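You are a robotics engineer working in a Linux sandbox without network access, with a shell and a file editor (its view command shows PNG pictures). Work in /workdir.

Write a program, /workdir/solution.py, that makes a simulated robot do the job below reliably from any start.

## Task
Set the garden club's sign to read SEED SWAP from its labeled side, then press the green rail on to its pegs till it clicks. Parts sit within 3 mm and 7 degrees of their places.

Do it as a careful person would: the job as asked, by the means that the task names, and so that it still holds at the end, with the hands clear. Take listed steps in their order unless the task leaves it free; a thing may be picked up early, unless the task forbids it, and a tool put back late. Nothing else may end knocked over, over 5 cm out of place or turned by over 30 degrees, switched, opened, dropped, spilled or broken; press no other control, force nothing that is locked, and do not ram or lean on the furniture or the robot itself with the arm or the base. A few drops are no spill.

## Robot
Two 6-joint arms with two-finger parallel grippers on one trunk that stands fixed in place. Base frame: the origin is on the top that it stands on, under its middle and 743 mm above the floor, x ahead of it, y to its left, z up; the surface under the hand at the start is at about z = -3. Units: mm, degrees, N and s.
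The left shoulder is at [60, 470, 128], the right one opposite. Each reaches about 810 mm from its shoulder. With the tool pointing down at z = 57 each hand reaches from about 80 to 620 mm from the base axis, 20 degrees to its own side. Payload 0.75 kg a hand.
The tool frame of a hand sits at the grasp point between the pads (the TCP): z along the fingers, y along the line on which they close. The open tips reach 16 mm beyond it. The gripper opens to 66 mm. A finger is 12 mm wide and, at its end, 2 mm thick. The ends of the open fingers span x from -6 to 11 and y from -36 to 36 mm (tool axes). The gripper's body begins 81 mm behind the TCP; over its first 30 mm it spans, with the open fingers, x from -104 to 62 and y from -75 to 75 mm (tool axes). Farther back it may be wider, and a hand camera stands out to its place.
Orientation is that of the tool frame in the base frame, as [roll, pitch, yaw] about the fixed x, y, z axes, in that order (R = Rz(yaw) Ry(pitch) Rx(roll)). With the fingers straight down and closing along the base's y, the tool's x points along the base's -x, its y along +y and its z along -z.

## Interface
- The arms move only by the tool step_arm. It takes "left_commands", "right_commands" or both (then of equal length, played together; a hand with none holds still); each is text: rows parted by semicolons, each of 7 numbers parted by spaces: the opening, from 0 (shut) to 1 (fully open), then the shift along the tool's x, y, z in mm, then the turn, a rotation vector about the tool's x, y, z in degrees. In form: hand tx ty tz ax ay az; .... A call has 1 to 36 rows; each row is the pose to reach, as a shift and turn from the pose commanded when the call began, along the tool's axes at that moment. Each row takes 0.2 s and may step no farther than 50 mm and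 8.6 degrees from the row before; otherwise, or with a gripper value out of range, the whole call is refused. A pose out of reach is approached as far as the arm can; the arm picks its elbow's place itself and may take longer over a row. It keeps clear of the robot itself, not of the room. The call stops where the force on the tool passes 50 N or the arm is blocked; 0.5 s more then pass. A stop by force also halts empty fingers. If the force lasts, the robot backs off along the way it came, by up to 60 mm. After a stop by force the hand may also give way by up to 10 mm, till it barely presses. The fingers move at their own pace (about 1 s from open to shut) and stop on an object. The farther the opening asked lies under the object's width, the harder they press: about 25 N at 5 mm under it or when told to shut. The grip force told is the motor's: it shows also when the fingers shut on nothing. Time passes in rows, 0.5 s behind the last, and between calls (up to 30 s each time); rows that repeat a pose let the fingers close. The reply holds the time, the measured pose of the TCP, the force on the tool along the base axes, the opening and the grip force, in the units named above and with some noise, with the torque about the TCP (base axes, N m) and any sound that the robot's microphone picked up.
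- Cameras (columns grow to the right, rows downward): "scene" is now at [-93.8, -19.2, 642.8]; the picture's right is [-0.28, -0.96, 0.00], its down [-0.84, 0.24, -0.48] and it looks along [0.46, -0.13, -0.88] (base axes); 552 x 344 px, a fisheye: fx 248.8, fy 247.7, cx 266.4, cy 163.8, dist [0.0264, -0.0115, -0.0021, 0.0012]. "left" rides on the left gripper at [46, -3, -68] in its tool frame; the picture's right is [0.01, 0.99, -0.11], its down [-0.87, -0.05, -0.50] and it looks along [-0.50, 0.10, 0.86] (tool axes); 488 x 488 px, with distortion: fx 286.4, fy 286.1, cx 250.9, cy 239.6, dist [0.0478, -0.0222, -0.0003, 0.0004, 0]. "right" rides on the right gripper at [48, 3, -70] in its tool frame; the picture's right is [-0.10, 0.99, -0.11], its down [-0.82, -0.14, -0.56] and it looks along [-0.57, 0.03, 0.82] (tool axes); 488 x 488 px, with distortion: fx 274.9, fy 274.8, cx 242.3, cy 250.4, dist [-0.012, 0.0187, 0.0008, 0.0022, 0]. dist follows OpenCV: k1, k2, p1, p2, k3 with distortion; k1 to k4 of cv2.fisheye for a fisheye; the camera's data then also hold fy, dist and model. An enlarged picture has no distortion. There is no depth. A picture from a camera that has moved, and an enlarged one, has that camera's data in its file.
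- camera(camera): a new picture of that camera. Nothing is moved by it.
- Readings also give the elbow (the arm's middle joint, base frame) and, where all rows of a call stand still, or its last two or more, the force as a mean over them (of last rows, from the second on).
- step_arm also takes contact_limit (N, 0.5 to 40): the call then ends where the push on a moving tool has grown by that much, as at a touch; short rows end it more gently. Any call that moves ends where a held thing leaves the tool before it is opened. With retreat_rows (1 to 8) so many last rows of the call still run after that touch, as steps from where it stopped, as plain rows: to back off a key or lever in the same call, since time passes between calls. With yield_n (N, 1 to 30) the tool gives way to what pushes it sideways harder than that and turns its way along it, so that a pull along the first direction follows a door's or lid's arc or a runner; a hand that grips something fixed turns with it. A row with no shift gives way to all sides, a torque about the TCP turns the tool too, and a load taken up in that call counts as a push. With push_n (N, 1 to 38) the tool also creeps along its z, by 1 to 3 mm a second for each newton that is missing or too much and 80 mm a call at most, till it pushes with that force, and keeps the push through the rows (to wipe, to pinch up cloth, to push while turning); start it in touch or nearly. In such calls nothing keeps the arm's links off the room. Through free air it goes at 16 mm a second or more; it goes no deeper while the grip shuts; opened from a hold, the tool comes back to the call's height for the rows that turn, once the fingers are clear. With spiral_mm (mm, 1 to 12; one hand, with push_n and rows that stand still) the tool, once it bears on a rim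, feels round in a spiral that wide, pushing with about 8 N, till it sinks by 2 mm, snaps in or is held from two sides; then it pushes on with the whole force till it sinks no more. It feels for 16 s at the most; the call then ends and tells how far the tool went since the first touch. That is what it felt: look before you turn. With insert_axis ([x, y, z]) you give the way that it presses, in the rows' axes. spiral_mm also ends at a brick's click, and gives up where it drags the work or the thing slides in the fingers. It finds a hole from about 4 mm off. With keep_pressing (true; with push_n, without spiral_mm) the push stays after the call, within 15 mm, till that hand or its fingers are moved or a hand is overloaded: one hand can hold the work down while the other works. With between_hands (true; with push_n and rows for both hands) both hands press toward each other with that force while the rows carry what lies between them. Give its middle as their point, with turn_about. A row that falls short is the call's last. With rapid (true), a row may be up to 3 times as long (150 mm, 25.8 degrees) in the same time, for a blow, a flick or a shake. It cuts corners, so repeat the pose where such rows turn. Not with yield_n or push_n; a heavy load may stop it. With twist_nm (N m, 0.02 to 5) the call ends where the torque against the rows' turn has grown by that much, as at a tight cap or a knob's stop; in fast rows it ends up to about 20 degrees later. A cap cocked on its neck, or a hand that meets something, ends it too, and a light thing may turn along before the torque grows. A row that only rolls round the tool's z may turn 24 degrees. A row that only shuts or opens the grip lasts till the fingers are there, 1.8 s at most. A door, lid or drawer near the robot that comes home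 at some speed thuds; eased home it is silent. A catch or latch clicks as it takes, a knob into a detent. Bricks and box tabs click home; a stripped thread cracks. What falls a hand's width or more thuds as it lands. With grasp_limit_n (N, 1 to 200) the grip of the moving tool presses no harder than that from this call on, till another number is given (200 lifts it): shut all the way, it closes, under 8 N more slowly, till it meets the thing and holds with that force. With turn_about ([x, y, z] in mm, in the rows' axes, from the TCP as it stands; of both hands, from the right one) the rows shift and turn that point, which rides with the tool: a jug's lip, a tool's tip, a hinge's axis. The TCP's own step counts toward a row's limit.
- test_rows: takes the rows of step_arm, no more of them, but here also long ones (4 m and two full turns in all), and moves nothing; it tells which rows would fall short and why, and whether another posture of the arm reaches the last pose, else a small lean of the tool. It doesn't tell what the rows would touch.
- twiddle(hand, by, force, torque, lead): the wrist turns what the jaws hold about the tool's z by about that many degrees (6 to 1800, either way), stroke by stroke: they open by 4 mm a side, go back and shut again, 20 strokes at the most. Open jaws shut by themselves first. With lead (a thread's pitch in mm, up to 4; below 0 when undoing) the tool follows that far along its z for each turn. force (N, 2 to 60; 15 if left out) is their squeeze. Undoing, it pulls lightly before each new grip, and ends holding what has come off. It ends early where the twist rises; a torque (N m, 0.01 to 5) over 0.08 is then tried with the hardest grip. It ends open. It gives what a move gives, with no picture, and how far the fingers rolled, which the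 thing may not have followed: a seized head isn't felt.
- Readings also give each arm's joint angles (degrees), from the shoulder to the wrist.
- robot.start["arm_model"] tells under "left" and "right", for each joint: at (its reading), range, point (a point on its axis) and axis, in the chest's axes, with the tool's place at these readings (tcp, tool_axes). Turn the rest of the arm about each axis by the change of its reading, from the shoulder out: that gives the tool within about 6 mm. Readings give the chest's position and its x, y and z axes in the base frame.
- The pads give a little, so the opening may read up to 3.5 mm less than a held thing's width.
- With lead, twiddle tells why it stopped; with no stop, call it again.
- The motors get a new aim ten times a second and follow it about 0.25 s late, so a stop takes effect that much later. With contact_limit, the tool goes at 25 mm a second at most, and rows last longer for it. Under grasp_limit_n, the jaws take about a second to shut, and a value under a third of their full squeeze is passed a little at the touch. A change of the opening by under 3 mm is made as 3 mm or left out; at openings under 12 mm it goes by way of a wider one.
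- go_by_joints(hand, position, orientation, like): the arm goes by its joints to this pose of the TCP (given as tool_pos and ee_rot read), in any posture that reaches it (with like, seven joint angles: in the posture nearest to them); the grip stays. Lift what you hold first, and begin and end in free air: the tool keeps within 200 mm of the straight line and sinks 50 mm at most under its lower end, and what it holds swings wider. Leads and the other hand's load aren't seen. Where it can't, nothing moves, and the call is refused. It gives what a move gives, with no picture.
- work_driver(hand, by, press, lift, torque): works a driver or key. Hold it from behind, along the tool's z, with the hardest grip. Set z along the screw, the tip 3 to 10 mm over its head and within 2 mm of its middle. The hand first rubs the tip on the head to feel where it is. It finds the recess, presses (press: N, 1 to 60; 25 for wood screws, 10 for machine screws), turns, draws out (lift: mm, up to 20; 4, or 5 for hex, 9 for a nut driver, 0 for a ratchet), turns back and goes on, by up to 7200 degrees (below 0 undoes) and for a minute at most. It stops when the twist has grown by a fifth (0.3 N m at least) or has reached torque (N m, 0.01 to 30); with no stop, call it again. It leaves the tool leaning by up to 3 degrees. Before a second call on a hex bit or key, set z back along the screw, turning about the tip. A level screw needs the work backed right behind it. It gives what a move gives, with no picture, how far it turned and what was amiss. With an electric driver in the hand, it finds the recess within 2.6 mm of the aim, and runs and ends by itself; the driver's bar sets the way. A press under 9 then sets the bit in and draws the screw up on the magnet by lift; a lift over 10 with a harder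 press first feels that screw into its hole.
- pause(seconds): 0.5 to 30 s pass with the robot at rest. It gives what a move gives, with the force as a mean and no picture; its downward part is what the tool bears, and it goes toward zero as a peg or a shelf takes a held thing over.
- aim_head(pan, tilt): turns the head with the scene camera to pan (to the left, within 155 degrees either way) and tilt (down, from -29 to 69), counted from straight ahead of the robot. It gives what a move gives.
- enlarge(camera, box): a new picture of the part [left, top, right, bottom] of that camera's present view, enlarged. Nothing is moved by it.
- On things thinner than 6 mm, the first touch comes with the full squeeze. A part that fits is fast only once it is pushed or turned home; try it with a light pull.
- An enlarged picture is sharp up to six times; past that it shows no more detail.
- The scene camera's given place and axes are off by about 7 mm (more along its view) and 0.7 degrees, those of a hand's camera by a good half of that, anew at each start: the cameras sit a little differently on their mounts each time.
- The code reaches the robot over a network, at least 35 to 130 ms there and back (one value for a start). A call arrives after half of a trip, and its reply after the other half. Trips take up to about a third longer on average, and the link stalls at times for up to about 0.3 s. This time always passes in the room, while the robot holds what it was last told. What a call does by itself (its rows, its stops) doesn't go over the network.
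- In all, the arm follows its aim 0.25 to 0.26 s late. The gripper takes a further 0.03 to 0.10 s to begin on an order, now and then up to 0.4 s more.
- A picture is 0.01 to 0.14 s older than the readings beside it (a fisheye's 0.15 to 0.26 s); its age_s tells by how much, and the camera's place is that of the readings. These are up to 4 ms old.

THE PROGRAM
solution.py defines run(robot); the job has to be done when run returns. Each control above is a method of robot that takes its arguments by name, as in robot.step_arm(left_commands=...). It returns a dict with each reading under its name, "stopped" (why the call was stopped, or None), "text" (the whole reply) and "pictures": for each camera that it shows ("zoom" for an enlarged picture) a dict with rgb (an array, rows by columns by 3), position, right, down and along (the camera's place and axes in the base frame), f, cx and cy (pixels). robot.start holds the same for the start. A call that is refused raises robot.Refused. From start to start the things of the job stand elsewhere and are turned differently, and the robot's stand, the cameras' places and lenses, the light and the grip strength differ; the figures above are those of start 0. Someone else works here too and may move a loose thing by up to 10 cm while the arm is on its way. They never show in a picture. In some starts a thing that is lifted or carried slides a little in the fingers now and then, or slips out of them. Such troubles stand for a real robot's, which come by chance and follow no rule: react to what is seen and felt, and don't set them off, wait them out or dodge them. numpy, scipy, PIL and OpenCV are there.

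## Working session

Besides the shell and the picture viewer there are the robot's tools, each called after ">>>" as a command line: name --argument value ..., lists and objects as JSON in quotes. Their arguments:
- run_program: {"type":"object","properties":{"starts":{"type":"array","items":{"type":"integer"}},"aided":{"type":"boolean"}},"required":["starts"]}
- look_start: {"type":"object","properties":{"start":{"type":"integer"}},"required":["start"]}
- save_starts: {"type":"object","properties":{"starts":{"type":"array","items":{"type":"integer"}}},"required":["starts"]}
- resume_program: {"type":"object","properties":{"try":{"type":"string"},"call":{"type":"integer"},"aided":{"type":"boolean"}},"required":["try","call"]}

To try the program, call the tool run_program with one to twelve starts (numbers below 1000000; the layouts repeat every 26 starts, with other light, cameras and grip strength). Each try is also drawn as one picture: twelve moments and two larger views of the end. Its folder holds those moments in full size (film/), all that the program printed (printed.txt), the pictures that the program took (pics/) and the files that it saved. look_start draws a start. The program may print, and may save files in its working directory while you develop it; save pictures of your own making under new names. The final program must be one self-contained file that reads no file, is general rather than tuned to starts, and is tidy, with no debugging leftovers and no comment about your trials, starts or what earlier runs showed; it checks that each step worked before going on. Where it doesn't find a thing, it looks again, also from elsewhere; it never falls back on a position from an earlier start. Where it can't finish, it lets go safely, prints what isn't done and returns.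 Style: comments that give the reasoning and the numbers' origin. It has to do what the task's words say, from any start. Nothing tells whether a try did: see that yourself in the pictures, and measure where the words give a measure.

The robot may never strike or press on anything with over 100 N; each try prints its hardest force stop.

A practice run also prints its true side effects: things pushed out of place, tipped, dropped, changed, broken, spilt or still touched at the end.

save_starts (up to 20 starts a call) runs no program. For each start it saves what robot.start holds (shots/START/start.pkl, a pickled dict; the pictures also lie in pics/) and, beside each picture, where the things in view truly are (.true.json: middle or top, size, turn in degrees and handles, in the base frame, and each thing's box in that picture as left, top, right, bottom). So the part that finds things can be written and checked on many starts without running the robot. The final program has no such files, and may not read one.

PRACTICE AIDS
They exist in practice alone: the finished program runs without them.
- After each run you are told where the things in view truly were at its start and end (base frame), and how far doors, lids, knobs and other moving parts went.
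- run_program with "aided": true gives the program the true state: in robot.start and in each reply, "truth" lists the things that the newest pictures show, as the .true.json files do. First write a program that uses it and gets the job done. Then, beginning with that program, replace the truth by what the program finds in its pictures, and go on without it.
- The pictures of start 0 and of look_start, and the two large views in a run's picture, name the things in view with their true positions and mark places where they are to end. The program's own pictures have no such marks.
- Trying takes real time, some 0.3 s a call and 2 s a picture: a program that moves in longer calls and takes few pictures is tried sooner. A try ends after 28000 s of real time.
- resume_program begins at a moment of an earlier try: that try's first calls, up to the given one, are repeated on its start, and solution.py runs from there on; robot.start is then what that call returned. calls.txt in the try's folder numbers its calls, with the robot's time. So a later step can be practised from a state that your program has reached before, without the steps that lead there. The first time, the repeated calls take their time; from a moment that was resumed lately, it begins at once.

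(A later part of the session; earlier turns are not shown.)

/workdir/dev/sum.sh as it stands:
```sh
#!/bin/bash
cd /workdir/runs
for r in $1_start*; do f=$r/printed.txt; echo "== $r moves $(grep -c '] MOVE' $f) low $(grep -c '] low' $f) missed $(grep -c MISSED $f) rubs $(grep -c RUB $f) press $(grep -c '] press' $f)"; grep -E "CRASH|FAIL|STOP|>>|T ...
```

>>> run_program --starts '[30,31,32,33,34,35,36,37,38,39,40,41]' --aided true

```text
start 30: the program ran to its end; ended at 592 s after 475 calls; force stops 0; side effects: none; picture: runs/018_start30/film.png
truly, at the start (base frame, mm): sign stand middle [160.0, 29.0, 42.0], turned -89.0 degrees; letter p tile middle [284.0, 152.0, 36.0], turned 98.0 degrees; letter e tile middle [319.0, -232.0, 36.0], turned 77.0 degrees; letter s tile middle [261.0, 312.0, 36.0], turned -82.0 degrees; letter w tile middle [276.0, 205.0, 36.0], turned -82.0 degrees; letter d tile middle [254.0, 365.0, 36.0], turned -81.0 degrees; letter s tile middle [330.0, -180.0, 36.0], turned 76.0 degrees; letter a tile middle [352.0, -74.0, 36.0], turned -102.0 degrees; letter e tile middle [308.0, -285.0, 36.0], turned 78.0 degrees; top rail middle [481.0, 225.0, 6.0], turned 79.0 degrees; letter r tile middle [341.0, -127.0, 36.0], turned -102.0 degrees; letter b tile middle [269.0, 259.0, 36.0], turned -82.0 degrees; letter holder middle [269.0, 259.0, 7.0], turned -82.0 degrees; letter holder middle [330.0, -180.0, 7.0], turned -102.0 degrees
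truly, at the end (base frame, mm): sign stand middle [161.0, 26.0, 42.0], turned -89.0 degrees; letter p tile middle [164.0, -127.0, 44.0], turned -89.0 degrees; letter e tile middle [159.0, 138.0, 44.0], turned -89.0 degrees; letter s tile middle [158.0, 179.0, 44.0], turned -89.0 degrees; letter w tile middle [163.0, -47.0, 44.0], turned -88.0 degrees; letter d tile middle [161.0, 58.0, 44.0], turned -89.0 degrees; letter s tile middle [162.0, -6.0, 44.0], turned -89.0 degrees; letter a tile middle [164.0, -87.0, 44.0], turned -89.0 degrees; letter e tile middle [159.0, 98.0, 44.0], turned -89.0 degrees; top rail middle [161.0, 26.0, 84.0], turned 91.0 degrees; letter b tile middle [268.0, 259.0, 36.0], turned -82.0 degrees; letter holder middle [268.0, 259.0, 7.0], turned -82.0 degrees; letter holder middle [330.0, -182.0, 7.0], turned -102.0 degrees; letter r tile middle [341.0, -129.0, 36.0], turned -102.0 degrees
                                                                                                                                                                                                                                                                                                                                                                                                                                                                                                                                                                                                                                                                                                                                                                                                                                                                                                                                                                                                                                                                                                                                                                                                                                                                                                                                                                                                                                                                                                                          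                                                                                                                                                                                                                                                                                                                                                                                                                                                                                                                                                                                                                                                                                                                                                                                                                                                                                                                                                                                                                                                                        .

start 31: the program ran to its end; ended at 575 s after 439 calls; force stops 0; side effects: none; picture: runs/018_start31/film.png
truly, at the start (base frame, mm): sign stand middle [157.0, -11.0, 40.0], turned 91.0 degrees; letter p tile middle [257.0, 77.0, 33.0], turned -87.0 degrees; letter e tile middle [245.0, 316.0, 33.0], turned 93.0 degrees; letter s tile middle [329.0, -324.0, 33.0], turned -87.0 degrees; letter w tile middle [254.0, 136.0, 33.0], turned -85.0 degrees; letter d tile middle [323.0, -204.0, 33.0], turned 93.0 degrees; letter s tile middle [317.0, -84.0, 33.0], turned 93.0 degrees; letter a tile middle [248.0, 256.0, 33.0], turned -88.0 degrees; letter e tile middle [326.0, -264.0, 33.0], turned -87.0 degrees; top rail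 middle [409.0, 7.0, 0.0], turned 93.0 degrees; letter b tile middle [251.0, 196.0, 33.0], turned -87.0 degrees; letter holder middle [251.0, 196.0, 1.0], turned -87.0 degrees; letter r tile middle [320.0, -144.0, 33.0], turned -87.0 degrees; letter holder middle [323.0, -204.0, 1.0], turned -87.0 degrees
truly, at the end (base frame, mm): sign stand middle [157.0, -11.0, 40.0], turned 91.0 degrees; letter p tile middle [155.0, 159.0, 42.0], turned 91.0 degrees; letter e tile middle [158.0, -91.0, 42.0], turned 91.0 degrees; letter s tile middle [160.0, -182.0, 42.0], turned 91.0 degrees; letter w tile middle [156.0, 69.0, 42.0], turned 91.0 degrees; letter d tile middle [157.0, -47.0, 42.0], turned 91.0 degrees; letter s tile middle [157.0, 24.0, 42.0], turned 91.0 degrees; letter a tile middle [155.0, 114.0, 42.0], turned 91.0 degrees; letter e tile middle [159.0, -137.0, 42.0], turned 91.0 degrees; top rail middle [157.0, -11.0, 87.0], turned 91.0 degrees; letter b tile middle [250.0, 196.0, 33.0], turned -87.0 degrees; letter holder middle [323.0, -204.0, 1.0], turned -87.0 degrees; letter holder middle [250.0, 196.0, 1.0], turned -87.0 degrees; letter r tile middle [320.0, -144.0, 33.0], turned -87.0 degrees
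                                                                                                                                                                                                                                                                                                                                                                                                                                                                                                                                                                                                                                                                                                                                                                                                                                                                                                                                                                                                                                                                                                                                                                                                                                                                                                                                                                                                                                                                                                                                                                                                                                                                                                                                                                                                                                                                                                                                                                                                                                                                                                                                                                                                                                                                                                                                                                                                                                                                                                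                                                                                                  .

start 32: the program ran to its end; ended at 456 s after 375 calls; force stops 0; side effects: none; picture: runs/018_start32/film.png
truly, at the start (base frame, mm): sign stand middle [174.0, 27.0, 43.0], turned -84.0 degrees; letter p tile middle [343.0, -36.0, 36.0], turned -105.0 degrees; letter e tile middle [350.0, 290.0, 36.0], turned 76.0 degrees; letter s tile middle [283.0, -268.0, 36.0], turned -105.0 degrees; letter w tile middle [313.0, -152.0, 36.0], turned -105.0 degrees; letter d tile middle [298.0, -210.0, 36.0], turned 76.0 degrees; letter s tile middle [306.0, 115.0, 36.0], turned -104.0 degrees; letter a tile middle [321.0, 173.0, 36.0], turned 76.0 degrees; letter e tile middle [364.0, 348.0, 36.0], turned 76.0 degrees; top rail middle [495.0, 0.0, 3.0], turned -125.0 degrees; letter r tile middle [328.0, -94.0, 36.0], turned -104.0 degrees; letter b tile middle [335.0, 232.0, 36.0], turned -104.0 degrees; letter holder middle [313.0, -152.0, 4.0], turned -104.0 degrees; letter holder middle [335.0, 232.0, 4.0], turned -104.0 degrees
truly, at the end (base frame, mm): sign stand middle [174.0, 27.0, 43.0], turned -84.0 degrees; letter p tile middle [191.0, -142.0, 45.0], turned -84.0 degrees; letter e tile middle [167.0, 107.0, 45.0], turned -84.0 degrees; letter s tile middle [178.0, -8.0, 45.0], turned -84.0 degrees; letter w tile middle [182.0, -53.0, 45.0], turned -84.0 degrees; letter d tile middle [171.0, 62.0, 45.0], turned -84.0 degrees; letter s tile middle [158.0, 197.0, 45.0], turned -85.0 degrees; letter a tile middle [187.0, -98.0, 45.0], turned -84.0 degrees; letter e tile middle [163.0, 151.0, 45.0], turned -84.0 degrees; top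 rail middle [174.0, 27.0, 90.0], turned -84.0 degrees; letter b tile middle [334.0, 232.0, 36.0], turned -104.0 degrees; letter holder middle [334.0, 232.0, 4.0], turned -104.0 degrees; letter holder middle [312.0, -153.0, 4.0], turned -105.0 degrees
                                                                                                                                                                                                                                                                                                                                                                                                                                                                                                                                                                                                                                                                                                                                                                                                                                                                                                                                                                                                                                                                                                                                                                                                                                                                                                                                                                                                                                                                                                                                                                                                                                                                                                                                                                                                                                                                                                                                                                                                                                                                                                                                                                                                                                    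                                                                                                                                                                                                                                                                                                                                                              .

start 33: the program ran to its end; ended at 595 s after 449 calls; force stops 0; side effects: none; picture: runs/018_start33/film.png
truly, at the start (base frame, mm): sign stand middle [142.0, -88.0, 40.0], turned 91.0 degrees; letter p tile middle [293.0, -193.0, 34.0], turned -95.0 degrees; letter e tile middle [305.0, -86.0, 34.0], turned -95.0 degrees; letter s tile middle [294.0, 69.0, 34.0], turned 94.0 degrees; letter w tile middle [287.0, -247.0, 34.0], turned -95.0 degrees; letter d tile middle [289.0, 232.0, 34.0], turned 92.0 degrees; letter s tile middle [281.0, -301.0, 34.0], turned -99.0 degrees; letter a tile middle [292.0, 123.0, 34.0], turned 90.0 degrees; letter e tile middle [288.0, 286.0, 34.0], turned -90.0 degrees; top rail middle [389.0, -146.0, 3.0], turned -97.0 degrees; letter r tile middle [299.0, -140.0, 34.0], turned -97.0 degrees; letter holder middle [293.0, -193.0, 4.0], turned -97.0 degrees; letter b tile middle [291.0, 178.0, 34.0], turned -88.0 degrees; letter holder middle [291.0, 178.0, 4.0], turned -88.0 degrees
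truly, at the end (base frame, mm): sign stand middle [142.0, -90.0, 40.0], turned 91.0 degrees; letter p tile middle [139.0, 64.0, 41.0], turned 91.0 degrees; letter e tile middle [144.0, -204.0, 41.0], turned 91.0 degrees; letter s tile middle [141.0, -58.0, 41.0], turned 91.0 degrees; letter w tile middle [140.0, -18.0, 41.0], turned 91.0 degrees; letter d tile middle [142.0, -122.0, 41.0], turned 91.0 degrees; letter s tile middle [145.0, -244.0, 41.0], turned 91.0 degrees; letter a tile middle [139.0, 23.0, 41.0], turned 91.0 degrees; letter e tile middle [143.0, -163.0, 41.0], turned 91.0 degrees; top rail middle [142.0, -90.0, 82.0], turned -89.0 degrees; letter holder middle [292.0, -195.0, 4.0], turned -96.0 degrees; letter b tile middle [290.0, 180.0, 34.0], turned -88.0 degrees; letter holder middle [290.0, 180.0, 4.0], turned -88.0 degrees; letter r tile middle [298.0, -141.0, 34.0], turned -96.0 degrees
                                                                                                                                                                                                                                                                                                                                                                                                                                                                                                                                                                                                                                                                                                                                                                                                                                                                                                                                                                                                                                                                                                                                                                                                                                                                                                                                                                                                                                                                                                                              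                                                                                                                                                                                                                                                                                                                                                                                                                                                                                                                                                                                                                                                                                                                                                                                                                                                                                                                                                                                                                                                                    .

start 34: the program ran to its end; ended at 519 s after 420 calls; force stops 0; side effects: none; picture: runs/018_start34/film.png
truly, at the start (base frame, mm): sign stand middle [148.0, -49.0, 40.0], turned 91.0 degrees; letter p tile middle [295.0, 249.0, 34.0], turned 92.0 degrees; letter e tile middle [297.0, 194.0, 34.0], turned 92.0 degrees; letter s tile middle [302.0, 84.0, 34.0], turned 92.0 degrees; letter w tile middle [315.0, -172.0, 34.0], turned 86.0 degrees; letter d tile middle [312.0, -282.0, 34.0], turned -92.0 degrees; letter s tile middle [311.0, -337.0, 34.0], turned -92.0 degrees; letter a tile middle [304.0, 28.0, 34.0], turned 95.0 degrees; letter e tile middle [309.0, -392.0, 34.0], turned 88.0 degrees; top rail middle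 [394.0, -55.0, 3.0], turned 89.0 degrees; letter r tile middle [313.0, -227.0, 34.0], turned -92.0 degrees; letter holder middle [312.0, -282.0, 4.0], turned -92.0 degrees; letter b tile middle [299.0, 139.0, 34.0], turned -88.0 degrees; letter holder middle [299.0, 139.0, 4.0], turned -88.0 degrees
truly, at the end (base frame, mm): sign stand middle [148.0, -49.0, 40.0], turned 91.0 degrees; letter p tile middle [145.0, 108.0, 42.0], turned 91.0 degrees; letter e tile middle [150.0, -123.0, 42.0], turned 91.0 degrees; letter s tile middle [148.0, -16.0, 42.0], turned 91.0 degrees; letter w tile middle [146.0, 25.0, 42.0], turned 91.0 degrees; letter d tile middle [149.0, -82.0, 42.0], turned 91.0 degrees; letter s tile middle [152.0, -205.0, 42.0], turned 91.0 degrees; letter a tile middle [146.0, 67.0, 42.0], turned 91.0 degrees; letter e tile middle [151.0, -164.0, 42.0], turned 91.0 degrees; top rail middle [148.0, -49.0, 83.0], turned 91.0 degrees; letter holder middle [311.0, -282.0, 4.0], turned -92.0 degrees; letter r tile middle [313.0, -227.0, 34.0], turned -92.0 degrees; letter b tile middle [300.0, 140.0, 34.0], turned -88.0 degrees; letter holder middle [300.0, 140.0, 4.0], turned -88.0 degrees
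                                                                                                                                                                                                                                                                                                                                                                                                                                                                                                                                                                                                                                                                                                                                                                                                                                                                                                                                                                                                                                                                                                                                                                                                                                                                                                                                                                                                                                                                                                                                                                                                                                                                                                                                                                                                                                                                                                                                                                                                                                                                                                                                                                                                                                                                                                                                                                                                                                                                                                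                                                                                                  .

start 35: the program ran to its end; ended at 663 s after 521 calls; force stops 0; side effects: none; picture: runs/018_start35/film.png
truly, at the start (base frame, mm): sign stand middle [120.0, -22.0, 41.0], turned -82.0 degrees; letter p tile middle [242.0, 172.0, 35.0], turned -92.0 degrees; letter e tile middle [247.0, 344.0, 35.0], turned -92.0 degrees; letter s tile middle [282.0, -252.0, 35.0], turned -82.0 degrees; letter w tile middle [240.0, 115.0, 35.0], turned 88.0 degrees; letter d tile middle [268.0, -138.0, 35.0], turned -83.0 degrees; letter s tile middle [275.0, -195.0, 35.0], turned -83.0 degrees; letter a tile middle [245.0, 286.0, 35.0], turned -92.0 degrees; letter e tile middle [253.0, -25.0, 35.0], turned 97.0 degrees; top rail middle [323.0, 182.0, 3.0], turned -89.0 degrees; letter r tile middle [261.0, -81.0, 35.0], turned -83.0 degrees; letter b tile middle [244.0, 229.0, 35.0], turned -92.0 degrees; letter holder middle [268.0, -138.0, 4.0], turned -83.0 degrees; letter holder middle [244.0, 229.0, 4.0], turned -92.0 degrees
truly, at the end (base frame, mm): sign stand middle [121.0, -23.0, 41.0], turned -82.0 degrees; letter p tile middle [143.0, -185.0, 43.0], turned -82.0 degrees; letter e tile middle [110.0, 53.0, 43.0], turned -82.0 degrees; letter s tile middle [125.0, -57.0, 43.0], turned -82.0 degrees; letter w tile middle [132.0, -99.0, 43.0], turned -82.0 degrees; letter d tile middle [116.0, 10.0, 43.0], turned -82.0 degrees; letter s tile middle [97.0, 139.0, 43.0], turned -82.0 degrees; letter a tile middle [138.0, -142.0, 43.0], turned -82.0 degrees; letter e tile middle [104.0, 95.0, 43.0], turned -82.0 degrees; top rail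 middle [121.0, -23.0, 86.0], turned -82.0 degrees; letter b tile middle [242.0, 230.0, 35.0], turned -91.0 degrees; letter holder middle [242.0, 230.0, 4.0], turned -91.0 degrees; letter holder middle [269.0, -142.0, 4.0], turned -83.0 degrees
                                                                                                                                                                                                                                                                                                                                                                                                                                                                                                                                                                                                                                                                                                                                                                                                                                                                                                                                                                                                                                                                                                                                                                                                                                                                                                                                                                                                                                                                                                                                                                                                                                                                                                                                                                                                                                                                                                                                                                                                                                                                                                                                                                                                                                           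                                                                                                                                                                                                                                                                                                                                                       .

start 36: the program ran to its end; ended at 520 s after 395 calls; force stops 0; side effects: none; picture: runs/018_start36/film.png
truly, at the start (base frame, mm): sign stand middle [146.0, 65.0, 40.0], turned -98.0 degrees; letter p tile middle [256.0, -174.0, 34.0], turned 90.0 degrees; letter e tile middle [252.0, -60.0, 34.0], turned -89.0 degrees; letter s tile middle [261.0, -288.0, 34.0], turned 95.0 degrees; letter w tile middle [321.0, 278.0, 34.0], turned 77.0 degrees; letter d tile middle [284.0, 111.0, 34.0], turned 78.0 degrees; letter s tile middle [259.0, -231.0, 34.0], turned -88.0 degrees; letter a tile middle [309.0, 222.0, 34.0], turned 78.0 degrees; letter e tile middle [271.0, 55.0, 34.0], turned 79.0 degrees; top rail middle [423.0, 142.0, 2.0], turned -107.0 degrees; letter r tile middle [254.0, -117.0, 34.0], turned -88.0 degrees; letter b tile middle [296.0, 167.0, 34.0], turned -103.0 degrees; letter holder middle [256.0, -174.0, 3.0], turned -88.0 degrees; letter holder middle [296.0, 167.0, 3.0], turned -103.0 degrees
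truly, at the end (base frame, mm): sign stand middle [146.0, 65.0, 40.0], turned -98.0 degrees; letter p tile middle [125.0, -96.0, 42.0], turned -98.0 degrees; letter e tile middle [162.0, 183.0, 42.0], turned -97.0 degrees; letter s tile middle [168.0, 226.0, 42.0], turned -98.0 degrees; letter w tile middle [136.0, -11.0, 42.0], turned -98.0 degrees; letter d tile middle [151.0, 98.0, 42.0], turned -97.0 degrees; letter s tile middle [142.0, 31.0, 42.0], turned -98.0 degrees; letter a tile middle [130.0, -53.0, 42.0], turned -97.0 degrees; letter e tile middle [156.0, 140.0, 42.0], turned -97.0 degrees; top rail middle [146.0, 65.0, 85.0], turned -98.0 degrees; letter b tile middle [295.0, 167.0, 34.0], turned -103.0 degrees; letter holder middle [257.0, -174.0, 3.0], turned -88.0 degrees; letter holder middle [295.0, 167.0, 3.0], turned -103.0 degrees; letter r tile middle [255.0, -117.0, 34.0], turned -88.0 degrees
                                                                                                                                                                                                                                                                                                                                                                                                                                                                                                                                                                                                                                                                                                                                                                                                                                                                                                                                                                                                                                                                                                                                                                                                                                                                                                                                                                                                                                                                                                                         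                                                                                                                                                                                                                                                                                                                                                                                                                                                                                                                                                                                                                                                                                                                                                                                                                                                                                                                                                                                                                                                                         .

start 37: the program ran to its end; ended at 541 s after 379 calls; force stops 0; side effects: sign rail is still touched; picture: runs/018_start37/film.png
truly, at the start (base frame, mm): sign stand middle [162.0, -11.0, 38.0], turned 101.0 degrees; letter p tile middle [386.0, 362.0, 31.0], turned 70.0 degrees; letter e tile middle [339.0, -169.0, 31.0], turned 78.0 degrees; letter s tile middle [318.0, -275.0, 31.0], turned -102.0 degrees; letter w tile middle [368.0, 311.0, 31.0], turned -112.0 degrees; letter d tile middle [313.0, 157.0, 31.0], turned 71.0 degrees; letter s tile middle [359.0, -62.0, 31.0], turned -101.0 degrees; letter a tile middle [329.0, -222.0, 31.0], turned 79.0 degrees; letter e tile middle [331.0, 209.0, 31.0], turned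 -112.0 degrees; top rail middle [458.0, -93.0, 1.0], turned 86.0 degrees; letter b tile middle [349.0, 260.0, 31.0], turned -110.0 degrees; letter holder middle [349.0, 260.0, 2.0], turned -110.0 degrees; letter r tile middle [349.0, -115.0, 31.0], turned -101.0 degrees; letter holder middle [339.0, -169.0, 2.0], turned -101.0 degrees
truly, at the end (base frame, mm): sign stand middle [162.0, -10.0, 38.0], turned 101.0 degrees; letter p tile middle [132.0, 141.0, 39.0], turned 101.0 degrees; letter e tile middle [184.0, -121.0, 39.0], turned 101.0 degrees; letter s tile middle [156.0, 21.0, 39.0], turned 101.0 degrees; letter w tile middle [148.0, 61.0, 39.0], turned 101.0 degrees; letter d tile middle [168.0, -42.0, 39.0], turned 101.0 degrees; letter s tile middle [192.0, -161.0, 39.0], turned 101.0 degrees; letter a tile middle [140.0, 102.0, 39.0], turned 101.0 degrees; letter e tile middle [177.0, -82.0, 39.0], turned 101.0 degrees; top rail middle [195.0, 9.0, 152.0], turned 100.0 degrees; letter r tile middle [347.0, -117.0, 31.0], turned -101.0 degrees; letter holder middle [337.0, -170.0, 2.0], turned -101.0 degrees; letter b tile middle [350.0, 260.0, 31.0], turned -110.0 degrees; letter holder middle [350.0, 260.0, 2.0], turned -110.0 degrees
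                                                                                                                                                                                                                                                                                                                                                                                                                                                                                                                                                                                                                                                                                                                                                                                                                                                                                                                                                                                                                                                                                                                                                                                                                                                                                                                                                                                                                                                                                                                                                                                                                                                                                                                                                                                                                                                                                                                                                                                                                                                                                                                                                                                                                                                                                                                                                                                                                                                                                                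                                                                                                  .

start 38: the program ran to its end; ended at 527 s after 416 calls; force stops 0; side effects: none; picture: runs/018_start38/film.png
truly, at the start (base frame, mm): sign stand middle [126.0, 105.0, 42.0], turned 91.0 degrees; letter p tile middle [265.0, 130.0, 35.0], turned -88.0 degrees; letter e tile middle [292.0, -72.0, 35.0], turned 89.0 degrees; letter s tile middle [260.0, 246.0, 35.0], turned 92.0 degrees; letter w tile middle [258.0, 304.0, 35.0], turned 92.0 degrees; letter d tile middle [267.0, 73.0, 35.0], turned -87.0 degrees; letter s tile middle [289.0, -246.0, 35.0], turned -91.0 degrees; letter a tile middle [290.0, -188.0, 35.0], turned -91.0 degrees; letter e tile middle [289.0, -304.0, 35.0], turned 87.0 degrees; top rail middle [406.0, 0.0, 3.0], turned -86.0 degrees; letter r tile middle [291.0, -130.0, 35.0], turned -91.0 degrees; letter b tile middle [263.0, 188.0, 35.0], turned -88.0 degrees; letter holder middle [290.0, -188.0, 4.0], turned -91.0 degrees; letter holder middle [263.0, 188.0, 4.0], turned -88.0 degrees
truly, at the end (base frame, mm): sign stand middle [126.0, 107.0, 42.0], turned 91.0 degrees; letter p tile middle [123.0, 272.0, 43.0], turned 91.0 degrees; letter e tile middle [128.0, -15.0, 43.0], turned 91.0 degrees; letter s tile middle [125.0, 141.0, 43.0], turned 91.0 degrees; letter w tile middle [124.0, 185.0, 43.0], turned 91.0 degrees; letter d tile middle [126.0, 73.0, 43.0], turned 91.0 degrees; letter s tile middle [129.0, -58.0, 43.0], turned 91.0 degrees; letter a tile middle [123.0, 228.0, 43.0], turned 91.0 degrees; letter e tile middle [127.0, 29.0, 43.0], turned 91.0 degrees; top rail middle [126.0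, 107.0, 87.0], turned -89.0 degrees; letter b tile middle [263.0, 188.0, 35.0], turned -88.0 degrees; letter holder middle [263.0, 188.0, 4.0], turned -88.0 degrees; letter holder middle [291.0, -189.0, 4.0], turned -91.0 degrees; letter r tile middle [292.0, -131.0, 35.0], turned -91.0 degrees
                                                                                                                                                                                                                                                                                                                                                                                                                                                                                                                                                                                                                                                                                                                                                                                                                                                                                                                                                                                                                                                                                                                                                                                                                                                                                                                                                                                                                                                                                                                                                                                                                                                                                                                                                                                                                                                                                                                                                                                                                                                                                                                                                                                       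                                                                                                                                                                                                                                                                                                                                                                                                           .

start 39: the program ran to its end; ended at 511 s after 436 calls; force stops 0; side effects: none; picture: runs/018_start39/film.png
truly, at the start (base frame, mm): sign stand middle [119.0, 33.0, 43.0], turned -84.0 degrees; letter p tile middle [257.0, -322.0, 36.0], turned 94.0 degrees; letter e tile middle [252.0, -263.0, 36.0], turned -86.0 degrees; letter s tile middle [240.0, 253.0, 36.0], turned -78.0 degrees; letter w tile middle [246.0, -204.0, 36.0], turned 94.0 degrees; letter d tile middle [279.0, 80.0, 36.0], turned -76.0 degrees; letter s tile middle [235.0, -87.0, 36.0], turned -85.0 degrees; letter a tile middle [227.0, 310.0, 36.0], turned -76.0 degrees; letter e tile middle [266.0, 137.0, 36.0], turned -76.0 degrees; top rail middle [446.0, -9.0, 3.0], turned -72.0 degrees; letter r tile middle [241.0, -145.0, 36.0], turned -85.0 degrees; letter b tile middle [253.0, 195.0, 36.0], turned -78.0 degrees; letter holder middle [253.0, 195.0, 4.0], turned -78.0 degrees; letter holder middle [246.0, -204.0, 4.0], turned -85.0 degrees
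truly, at the end (base frame, mm): sign stand middle [119.0, 33.0, 43.0], turned -84.0 degrees; letter p tile middle [136.0, -134.0, 45.0], turned -84.0 degrees; letter e tile middle [111.0, 112.0, 45.0], turned -84.0 degrees; letter s tile middle [102.0, 201.0, 45.0], turned -84.0 degrees; letter w tile middle [127.0, -45.0, 45.0], turned -84.0 degrees; letter d tile middle [115.0, 68.0, 45.0], turned -84.0 degrees; letter s tile middle [122.0, -1.0, 45.0], turned -84.0 degrees; letter a tile middle [131.0, -90.0, 45.0], turned -84.0 degrees; letter e tile middle [106.0, 156.0, 45.0], turned -84.0 degrees; top rail middle [119.0, 33.0, 89.0], turned -84.0 degrees; letter b tile middle [253.0, 195.0, 36.0], turned -77.0 degrees; letter holder middle [247.0, -205.0, 4.0], turned -84.0 degrees; letter holder middle [253.0, 195.0, 4.0], turned -77.0 degrees; letter r tile middle [241.0, -146.0, 36.0], turned -84.0 degrees
                                                                                                                                                                                                                                                                                                                                                                                                                                                                                                                                                                                                                                                                                                                                                                                                                                                                                                                                                                                                                                                                                                                                                                                                                                                                                                                                                                                                                                                                                                                          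                                                                                                                                                                                                                                                                                                                                                                                                                                                                                                                                                                                                                                                                                                                                                                                                                                                                                                                                                                                                                                                                        .

start 40: the program ran to its end; ended at 509 s after 381 calls; force stops 0; side effects: none; picture: runs/018_start40/film.png
truly, at the start (base frame, mm): sign stand middle [117.0, 37.0, 41.0], turned -90.0 degrees; letter p tile middle [262.0, 73.0, 35.0], turned -89.0 degrees; letter e tile middle [259.0, 230.0, 35.0], turned 91.0 degrees; letter s tile middle [280.0, -294.0, 35.0], turned -94.0 degrees; letter w tile middle [286.0, -190.0, 35.0], turned -94.0 degrees; letter d tile middle [261.0, 125.0, 35.0], turned 92.0 degrees; letter s tile middle [258.0, 282.0, 35.0], turned 92.0 degrees; letter a tile middle [283.0, -242.0, 35.0], turned 86.0 degrees; letter e tile middle [293.0, -85.0, 35.0], turned -94.0 degrees; top rail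 middle [381.0, -8.0, 6.0], turned 108.0 degrees; letter r tile middle [290.0, -138.0, 35.0], turned -94.0 degrees; letter b tile middle [260.0, 178.0, 35.0], turned -89.0 degrees; letter holder middle [260.0, 178.0, 7.0], turned -89.0 degrees; letter holder middle [286.0, -190.0, 7.0], turned -94.0 degrees
truly, at the end (base frame, mm): sign stand middle [117.0, 37.0, 41.0], turned -90.0 degrees; letter p tile middle [118.0, -111.0, 43.0], turned -90.0 degrees; letter e tile middle [116.0, 146.0, 43.0], turned -90.0 degrees; letter s tile middle [117.0, 6.0, 43.0], turned -90.0 degrees; letter w tile middle [118.0, -33.0, 43.0], turned -90.0 degrees; letter d tile middle [116.0, 68.0, 43.0], turned -89.0 degrees; letter s tile middle [116.0, 186.0, 43.0], turned -89.0 degrees; letter a tile middle [118.0, -72.0, 43.0], turned -90.0 degrees; letter e tile middle [116.0, 107.0, 43.0], turned -90.0 degrees; top rail middle [117.0, 37.0, 82.0], turned 90.0 degrees; letter b tile middle [260.0, 178.0, 35.0], turned -89.0 degrees; letter holder middle [286.0, -191.0, 7.0], turned -94.0 degrees; letter holder middle [260.0, 178.0, 7.0], turned -89.0 degrees; letter r tile middle [289.0, -138.0, 35.0], turned -94.0 degrees
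                                                                                                                                                                                                                                                                                                                                                                                                                                                                                                                                                                                                                                                                                                                                                                                                                                                                                                                                                                                                                                                                                                                                                                                                                                                                                                                                                                                                                                                                                                                                                                                                                                                                                                                                                                                                                                                                                                                                                                                                                                                                                                                                                                                                                                                                                                                                                                                                                                                                                                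                                                                                                  .

start 41: the program ran to its end; ended at 477 s after 381 calls; force stops 0; side effects: none; picture: runs/018_start41/film.png
truly, at the start (base frame, mm): sign stand middle [190.0, -36.0, 45.0], turned -93.0 degrees; letter p tile middle [302.0, 85.0, 38.0], turned -91.0 degrees; letter e tile middle [325.0, -273.0, 38.0], turned -94.0 degrees; letter s tile middle [305.0, 145.0, 38.0], turned 87.0 degrees; letter w tile middle [331.0, -33.0, 38.0], turned 86.0 degrees; letter d tile middle [326.0, -213.0, 38.0], turned 88.0 degrees; letter s tile middle [312.0, 264.0, 38.0], turned -91.0 degrees; letter a tile middle [328.0, -153.0, 38.0], turned 88.0 degrees; letter e tile middle [315.0, 324.0, 38.0], turned -91.0 degrees; top rail middle [446.0, 26.0, 5.0], turned -75.0 degrees; letter r tile middle [329.0, -93.0, 38.0], turned -92.0 degrees; letter b tile middle [308.0, 204.0, 38.0], turned -93.0 degrees; letter holder middle [328.0, -153.0, 6.0], turned -92.0 degrees; letter holder middle [308.0, 204.0, 6.0], turned -93.0 degrees
truly, at the end (base frame, mm): sign stand middle [190.0, -36.0, 45.0], turned -93.0 degrees; letter p tile middle [181.0, -207.0, 46.0], turned -93.0 degrees; letter e tile middle [195.0, 44.0, 46.0], turned -93.0 degrees; letter s tile middle [188.0, -72.0, 46.0], turned -93.0 degrees; letter w tile middle [186.0, -116.0, 46.0], turned -93.0 degrees; letter d tile middle [192.0, -1.0, 46.0], turned -93.0 degrees; letter s tile middle [199.0, 134.0, 46.0], turned -93.0 degrees; letter a tile middle [184.0, -161.0, 46.0], turned -93.0 degrees; letter e tile middle [197.0, 89.0, 46.0], turned -93.0 degrees; top rail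 middle [190.0, -36.0, 92.0], turned -93.0 degrees; letter b tile middle [307.0, 204.0, 38.0], turned -93.0 degrees; letter holder middle [307.0, 204.0, 6.0], turned -93.0 degrees; letter holder middle [327.0, -154.0, 6.0], turned -92.0 degrees
                                                                                                                                                                                                                                                                                                                                                                                                                                                                                                                                                                                                                                                                                                                                                                                                                                                                                                                                                                                                                                                                                                                                                                                                                                                                                                                                                                                                                                                                                                                                                                                                                                                                                                                                                                                                                                                                                                                                                                                                                                                                                                                                                                                                                                           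                                                                                                                                                                                                                                                                                                                                                       .
```

```bash
cd /workdir; dev/sum.sh 018 200 60 | grep -v -E "stops so far|The sign|snap|SLID"; awk -F'[][]' '$2>=345' runs/018_start37/printed.txt | grep -v warmth | cut -c1-200 | head -30
```

```text
== 018_start30 moves 11 low 22 missed 0 rubs 5 press 9
== 018_start31 moves 8 low 25 missed 0 rubs 4 press 16
== 018_start32 moves 8 low 19 missed 0 rubs 1 press 7
== 018_start33 moves 10 low 24 missed 0 rubs 2 press 11
== 018_start34 moves 9 low 19 missed 0 rubs 0 press 13
== 018_start35 moves 11 low 30 missed 0 rubs 5 press 13
== 018_start36 moves 9 low 18 missed 0 rubs 2 press 5
== 018_start37 moves 8 low 17 missed 0 rubs 1 press 0
[339] LOOK FAILED the right hand's camera doesn't find the stand where it was [0.47, 0.36, 0.57, 0.45, 0.36, 0.36, 0.5, 0.46, 0.34, 0.45, 0.4, 0.4, 0.5, 0.44, 0.45, 0.45, 0.42, 0.36, 0.48, 0.4, 0.49, 
Trying to put the rail on: the right hand's camera doesn't find the stand where it was
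[347] TRUTH MOVED top rail [458 -93 1 86.] [460 -93 14 85.]
[349] TRUTH MOVED top rail [460 -93 14 85.] [459 -93 7 85.]
[352] TRUTH MOVED top rail [459 -93 7 85.] [459 -94 1 85.]
[378] rail not seen 0.15778142997337619 (np.float64(0.9057971014492715), np.float64(62.50000000000026))
Trying to put the rail on: the rail isn't seen over the stand
Trying to put the rail on: a place is out of the right arm's reach
Trying to put the rail on: a place is out of the right arm's reach
Trying to put the rail on: a place is out of the right arm's reach
Trying to put the rail on: a place is out of the right arm's reach
Trying to let go: a place is out of the right arm's reach
Not done: put the rail on, press the rail home
== 018_start38 moves 9 low 22 missed 0 rubs 3 press 7
== 018_start39 moves 10 low 23 missed 0 rubs 1 press 14
== 018_start40 moves 9 low 15 missed 0 rubs 5 press 0
== 018_start41 moves 8 low 18 missed 0 rubs 3 press 8
[347] TRUTH MOVED top rail [458 -93 1 86.] [460 -93 14 85.]
[349] TRUTH MOVED top rail [460 -93 14 85.] [459 -93 7 85.]
[352] TRUTH MOVED top rail [459 -93 7 85.] [459 -94 1 85.]
[361] rail grip right 0 1 0
[363] look r [-7 -15.6 5.6 2.1 -2.9 -5.5] 0.94 21 x1
[365] look r [-3.2 10 -0.4 -1.8 1.7 0.5] 1.00 22 x1
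[365] pick off [0.7 3.64 -35.93] [1.55 2.01 -0.18]
[367] look r [-2.6 0.3 -0.5 -0.3 0 0.6] 0.93 9 x1
[367] pick off [-0 3.45 3.15] [0.22 0.4 -0.75]
[369] look r [0.3 -0 0.4 -1.2 0.1 -0.4] 0.94 9 x1
[369] pick off [-0 -0.82 -0.43] [0.03 1.2 0.24]
[374] look r [-16.9 -6.2 15.5 2.7 -5.9 0] 0.63 19 x22 [0.1 0.1 3 -0.1 -0 0.1] 0.98 9
[378] rail not seen 0.15778142997337619 (np.float64(0.9057971014492715), np.float64(62.50000000000026))
```

```bash
cd /workdir && wc -l src/* && cat src/70_rail.py src/90_run.py
```

```text
   80 src/10_geom.py
  369 src/20_vision.py
   73 src/25_letters.py
  171 src/30_world.py
  340 src/40_arm.py
   51 src/45_look.py
   95 src/50_plan.py
   88 src/55_stock.py
  150 src/60_tiles.py
  152 src/70_rail.py
  116 src/90_run.py
 1685 total
# ------------------------------------------------------------------- the rail
RAIL_IN_HAND = [6.0, 0.3, 1.5, 1.0, 2.0, 0.4]     # a plain bar doesn't show where along it the hand is
TIP_CLEARANCE = 3.5      # fingertips over the rail's underside while they hold it
HARDEST_PRESS = 43.0     # a push fit takes up to 32 N, and the robot stops at 50 N


def rail_seat(world):
    """The rail's pose on the posts; either end may go on either peg."""
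    stand = world.stand
    turned = stand.world[:3, 0] @ world.rail.world[:3, 0] < 0
    return stand.world @ pose([0, 0, POST[2] * stand.size], (0, 0, 180 * turned))


def choose_hand(world, arms, x, z, rail_poses):
    """An arm, and its tool's pose in the rail's frame, with the fingertips
    near (x, 0, z) and as upright as it can for all these poses of the rail."""
    options = sorted(product((0, -20, 20, -40, 40), (1, -1), (0, 12, -12, 24, -24)),
                     key=lambda option: abs(option[0]) + abs(option[2]))
    nearest = sorted(arms, key=lambda arm: -arm.side * world.stand.world[1, 3])
    for (shift, side, lean), arm in product(options, nearest):
        tool = pose([x + shift, 0, z]) @ pointing_down(90 - 90 * side, lean) @ pose(-TIP)
        if all(arm.reaches(T @ tool) for T in rail_poses):
            dbg('rail grip', arm.name, shift, side, lean)
            make_room(arms, arm)
            return arm, tool
    raise Trouble("the rail is out of the arms' reach")


def pick_rail(world, arms):
    """Takes the rail by its long sides, lifts it, and returns the arm."""
    rail = world.rail
    arm, tool = choose_hand(world, arms, 0, TIP_CLEARANCE, (rail.world, raised(rail.world, 50), raised(rail_seat(world), 45)))
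    goal = rail.world @ tool
    arm.opening = OPEN
    arm.swing(arm.within_reach(raised(goal, 150)))
    look(world, arm, rail, after_travel=True)
    arm.opening = 48.0
    arm.move(raised(goal, 35))
    look(world, arm, rail)
    for _ in range(4):
        off = gap(arm.pose, goal)
        off[:3] -= rail.world[:3, 0] * np.clip(off[:3] @ rail.world[:3, 0], -8, 8)     # along the rail it matters little
        dbg('pick off', rail.world[:3, :3].T @ off[:3], rail.world[:3, :3].T @ off[3:])
        if norm(off[:2]) < 2 and abs(off[2]) < 2 and abs(off[5]) < 1.5:
            break
        arm.move(displaced(arm.pose, off), 8)
        look(world, arm, rail)
    arm.grasp(rail)
    arm.move(raised(arm.pose, 45), 8)
    arm.move(arm.within_reach(raised(goal, CLEAR_Z + 10)), 12)
    if not arm.feels(rail):
        raise Trouble("the rail slipped out of the fingers")
    return arm


def end_views(world):
    """Close pictures of both posts by the scene camera, and their freedom.
    Enlargements agree with each other only to about 0.05 degrees, so each
    gets a frame of its own."""
    around = [[world.stand.point(end * x, y, z) for x in (150, 215) for y in (-30, 30) for z in (30, 125)] for end in (-1, 1)]
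    views = [View(world.picture(points, 3), Frame(parent=world.eye)) for points in around]
    return views, {view.frame: [0, 0, 0, 0.08, 0.08, 0.05] for view in views}


def hole_offsets(world):
    """Where the lower ends of the two holes are, counted from the feet of their pegs."""
    holes = np.array([[-PEG_X, 0, 0], [PEG_X, 0, 0]]) * world.scale
    return apply(inv(rail_seat(world)) @ world.rail.world, holes) - holes


def look_at_rail(world, arm):
    """The hand's camera tells the held rail's height and slope, the scene camera where its ends are."""
    rail = world.rail
    views, free = end_views(world)
    free.update({arm.hand: [3, 3, 3, 0.7, 0.7, 0.7], rail: RAIL_IN_HAND})
    guesses = [rail.local @ pose([x, 0, 0], (0, slope, 0)) for slope in (0, -4, 4) for x in (0, -8, 8, -16, 16)]
    share, fit, found = best_fit([arm.view()] + views, world.family(world.stand) + [rail], free,
                                 (24, 12, 6, 3), rail, guesses, [rail])
    if share < 0.5 or fit.support(world.stand)[0] < 0.5:
        dbg('rail not seen', share, fit.support(world.stand))
        raise Trouble("the rail isn't seen over the stand")
    arm.seen_at(found[arm.hand])
    rail.local = found[rail]
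    dbg('rail', hole_offsets(world).round(1).tolist(), 'z %.1f' % hole_offsets(world)[:, 2].mean(), '%.2f %d' % fit.support(world.rail), '%.2f %d' % fit.support(world.stand), arm.force)


def lower_rail(world, arm):
    """Threads the held rail on to both pegs, whose tapered tops catch a hole up
    to 1.5 mm off. Its slope shows too poorly to tell which end is on, but its
    middle does: that stays half a peg's length up for each end that isn't."""
    rail, seat = world.rail, rail_seat(world)
    peg = (PEG_TOP - POST[2]) * world.scale

    def height():
        return hole_offsets(world)[:, 2].mean()

    # From straight above, the rail would hide the stand from the hand's camera.
    arm.swing(arm.within_reach(arm.holding(pose([25, 0, 45]) @ seat)))
    look(world, arm, world.stand, after_travel=True, loose={rail: RAIL_IN_HAND})
    arm.move(arm.holding(raised(seat, 36)), 10)
    look_at_rail(world, arm)
    for _ in range(3):
        arm.move(arm.holding(raised(seat, peg + 10)), 8)
        look_at_rail(world, arm)
        for tolerance in np.linspace(1.0, 2.0, 6):
            if norm(hole_offsets(world)[:, :2]).max() < tolerance:
                break
            arm.nudge(rail.point(0, 0, 0), gap(rail.world, seat))
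            look_at_rail(world, arm)
        sinking = True
        for _ in range(8):
            goal = min(height(), peg) - 4.5
            if sinking:
                arm.lift(rail.point(0, 0, 0), goal - height())
            else:
                dbg('RUB')
                arm.rub(gap(rail.world, raised(seat, goal)) * [1, 1, 1, 0, 0, 1])
            look_at_rail(world, arm)
            if height() < 1.5:
                return
            sinking = height() < goal + 2
        arm.lift(rail.point(0, 0, 0), peg + 6 - height())
        look_at_rail(world, arm)
    raise Trouble("the rail doesn't go on to both pegs")


def press_at(world, arms, x):
    """Presses on the rail's top with the shut fingers, which in a grip would slide
    down its sides. The soft arm adds some 2 N for each mm that its aim sinks."""
    rail = world.rail
    arm, tool = choose_hand(world, arms, x, RAIL[2] * rail.size, (rail.world, raised(rail.world, 35)))
    arm.opening = 0.0
    arm.swing(raised(rail.world @ tool, 35))
    arm.grip(0.0)
    look(world, arm, world.stand, after_travel=True)
    for _ in range(3):
        arm.move(raised(rail.world @ tool, 7), 8)
        look(world, arm, world.stand)
        dbg('tip', apply(inv(rail.world) @ arm.pose, TIP))
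        if abs(apply(inv(rail.world) @ arm.pose, TIP)[1]) < 3:
            break
    clear, height = arm.aim, arm.pose[2, 3]
    for depth in range(6, 90, 2):
        if arm.heard_click or norm(arm.force) > HARDEST_PRESS or height - arm.pose[2, 3] > 30:
            break
        aim = arm.solve(raised(arm.forward(clear)[0], -depth), arm.aim)
        arm.send([(arm.aim + aim) / 2, aim, aim])
        dbg('press', depth, arm.force, gap(rail.world @ tool, arm.pose))
    arm.send(np.linspace(arm.aim, clear, 8))
    arm.move(raised(arm.pose, 30), 12)


# -------------------------------------------------------------------- the job
TRIES = 6      # for each step


def find_parts(world, arms):
    for arm in arms:
        arm.go_to_rest()
        arm.calibrated = arm.calibrated or arm.calibrate()
    views = take_stock(world, arms)
    find_label(world, arms, views[world.stand])
    read_letters(world, arms)
    for tile in world.tiles:
        tile.home = (tile.parent, tile.slot, tile.turned)
    dbg('scale', world.scale, [(t.letter, t.turned) for t in world.tiles])


def set_tiles(world, arms):
    """Moves tiles till fresh pictures leave nothing more to do."""
    for arm in arms:
        if arm.held:
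            put_away(world, arm)
    for _ in range(3):
        read_letters(world, arms)
        moves = Planner(world, arms).plan()
        if not moves:
            return
        for move in moves:
            dbg('MOVE', move.arm.name, move.lean, world.racks.index(move.source.rack), move.source.slot, '>', world.racks.index(move.target.rack), move.target.slot)
            make_room(arms, move.arm)
            pick(world, move.arm, move.source, move.source_side, move.lean)
            place(world, move.arm, move.target, move.arm.held.turned != (move.source_side != move.target_side))
        take_stock(world, arms)
    raise Trouble("the sign doesn't read right")


def put_rail_on(world, arms):
    if world.rail.parent is world.stand:
        return
    arm = next((arm for arm in arms if arm.held), None) or pick_rail(world, arms)
    for hand in arms:
        hand.heard_click = False
    lower_rail(world, arm)
    seat = rail_seat(world)
    arm.release()
    world.rail.local = seat
    world.rail.attach(world.stand)
    arm.move(raised(arm.pose, 45), 10)


def press_rail(world, arms):
    """Presses in the middle, and near the ends only if that brings no click."""
    for x in (0, -140, 140, 0):
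        if not any(arm.heard_click for arm in arms):
            press_at(world, arms, x)
    make_room(arms)
    if not any(arm.heard_click for arm in arms):
        raise Trouble("no click was heard")
    views, free = end_views(world)
    fit = Fit(views, world.family(world.stand), {**free, world.stand: sliding(4, 1), world.rail: [0.2, 0.2, 0.2, 0, 0, 0.05]})
    dbg('final rail', hole_offsets(world), fit.support(world.rail), fit.support(world.stand))
    if fit.support(world.rail)[0] < 0.6:
        raise Trouble("the rail doesn't lie on both posts")


def let_go(arm):
    """Lowers what the hand holds to where it was taken from, and leaves."""
    if arm.held:
        arm.rise()
        goal = arm.holding(arm.taken_from)
        arm.swing(arm.within_reach(raised(goal, TRAVEL_Z - goal[2, 3])))
        arm.move(raised(goal, 25), 10)
        borne = arm.force[2]
        for _ in range(8):
            if arm.force[2] < borne + 8:      # more than the joints' friction explains
                arm.lift(arm.pose[:3, 3], -3.5)
        arm.release()
    arm.park()


def recover(world, arms):
    """After a step went wrong: hands away, and a fresh look at everything."""
    for arm in arms:
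        if arm.held and not arm.feels(arm.held):
            arm.release()
        if arm.held is world.rail:      # a parked hand would swing it against its own arm
            let_go(arm)
        arm.park()
        arm.forget()
    take_stock(world, arms)


STEPS = (("find the parts", find_parts), ("set the tiles", set_tiles),
         ("put the rail on", put_rail_on), ("press the rail home", press_rail))


def run(robot):
    world = World(robot)
    arms = [Arm(robot, "left"), Arm(robot, "right")]
    for number, (task, step) in enumerate(STEPS):
        for attempt in range(TRIES):
            try:
                if attempt:
                    recover(world, arms)
                step(world, arms)
                break
            except (Trouble, robot.Refused) as trouble:
                print(f"Trying to {task}: {trouble}")
        else:
            for arm in arms:
                try:
                    let_go(arm)
                except (Trouble, robot.Refused) as trouble:
                    print(f"Trying to let go: {trouble}")
            print("Not done:", ", ".join(task for task, _ in STEPS[number:]))
            return
    print("The sign reads SEED SWAP and the rail has clicked home.")
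```

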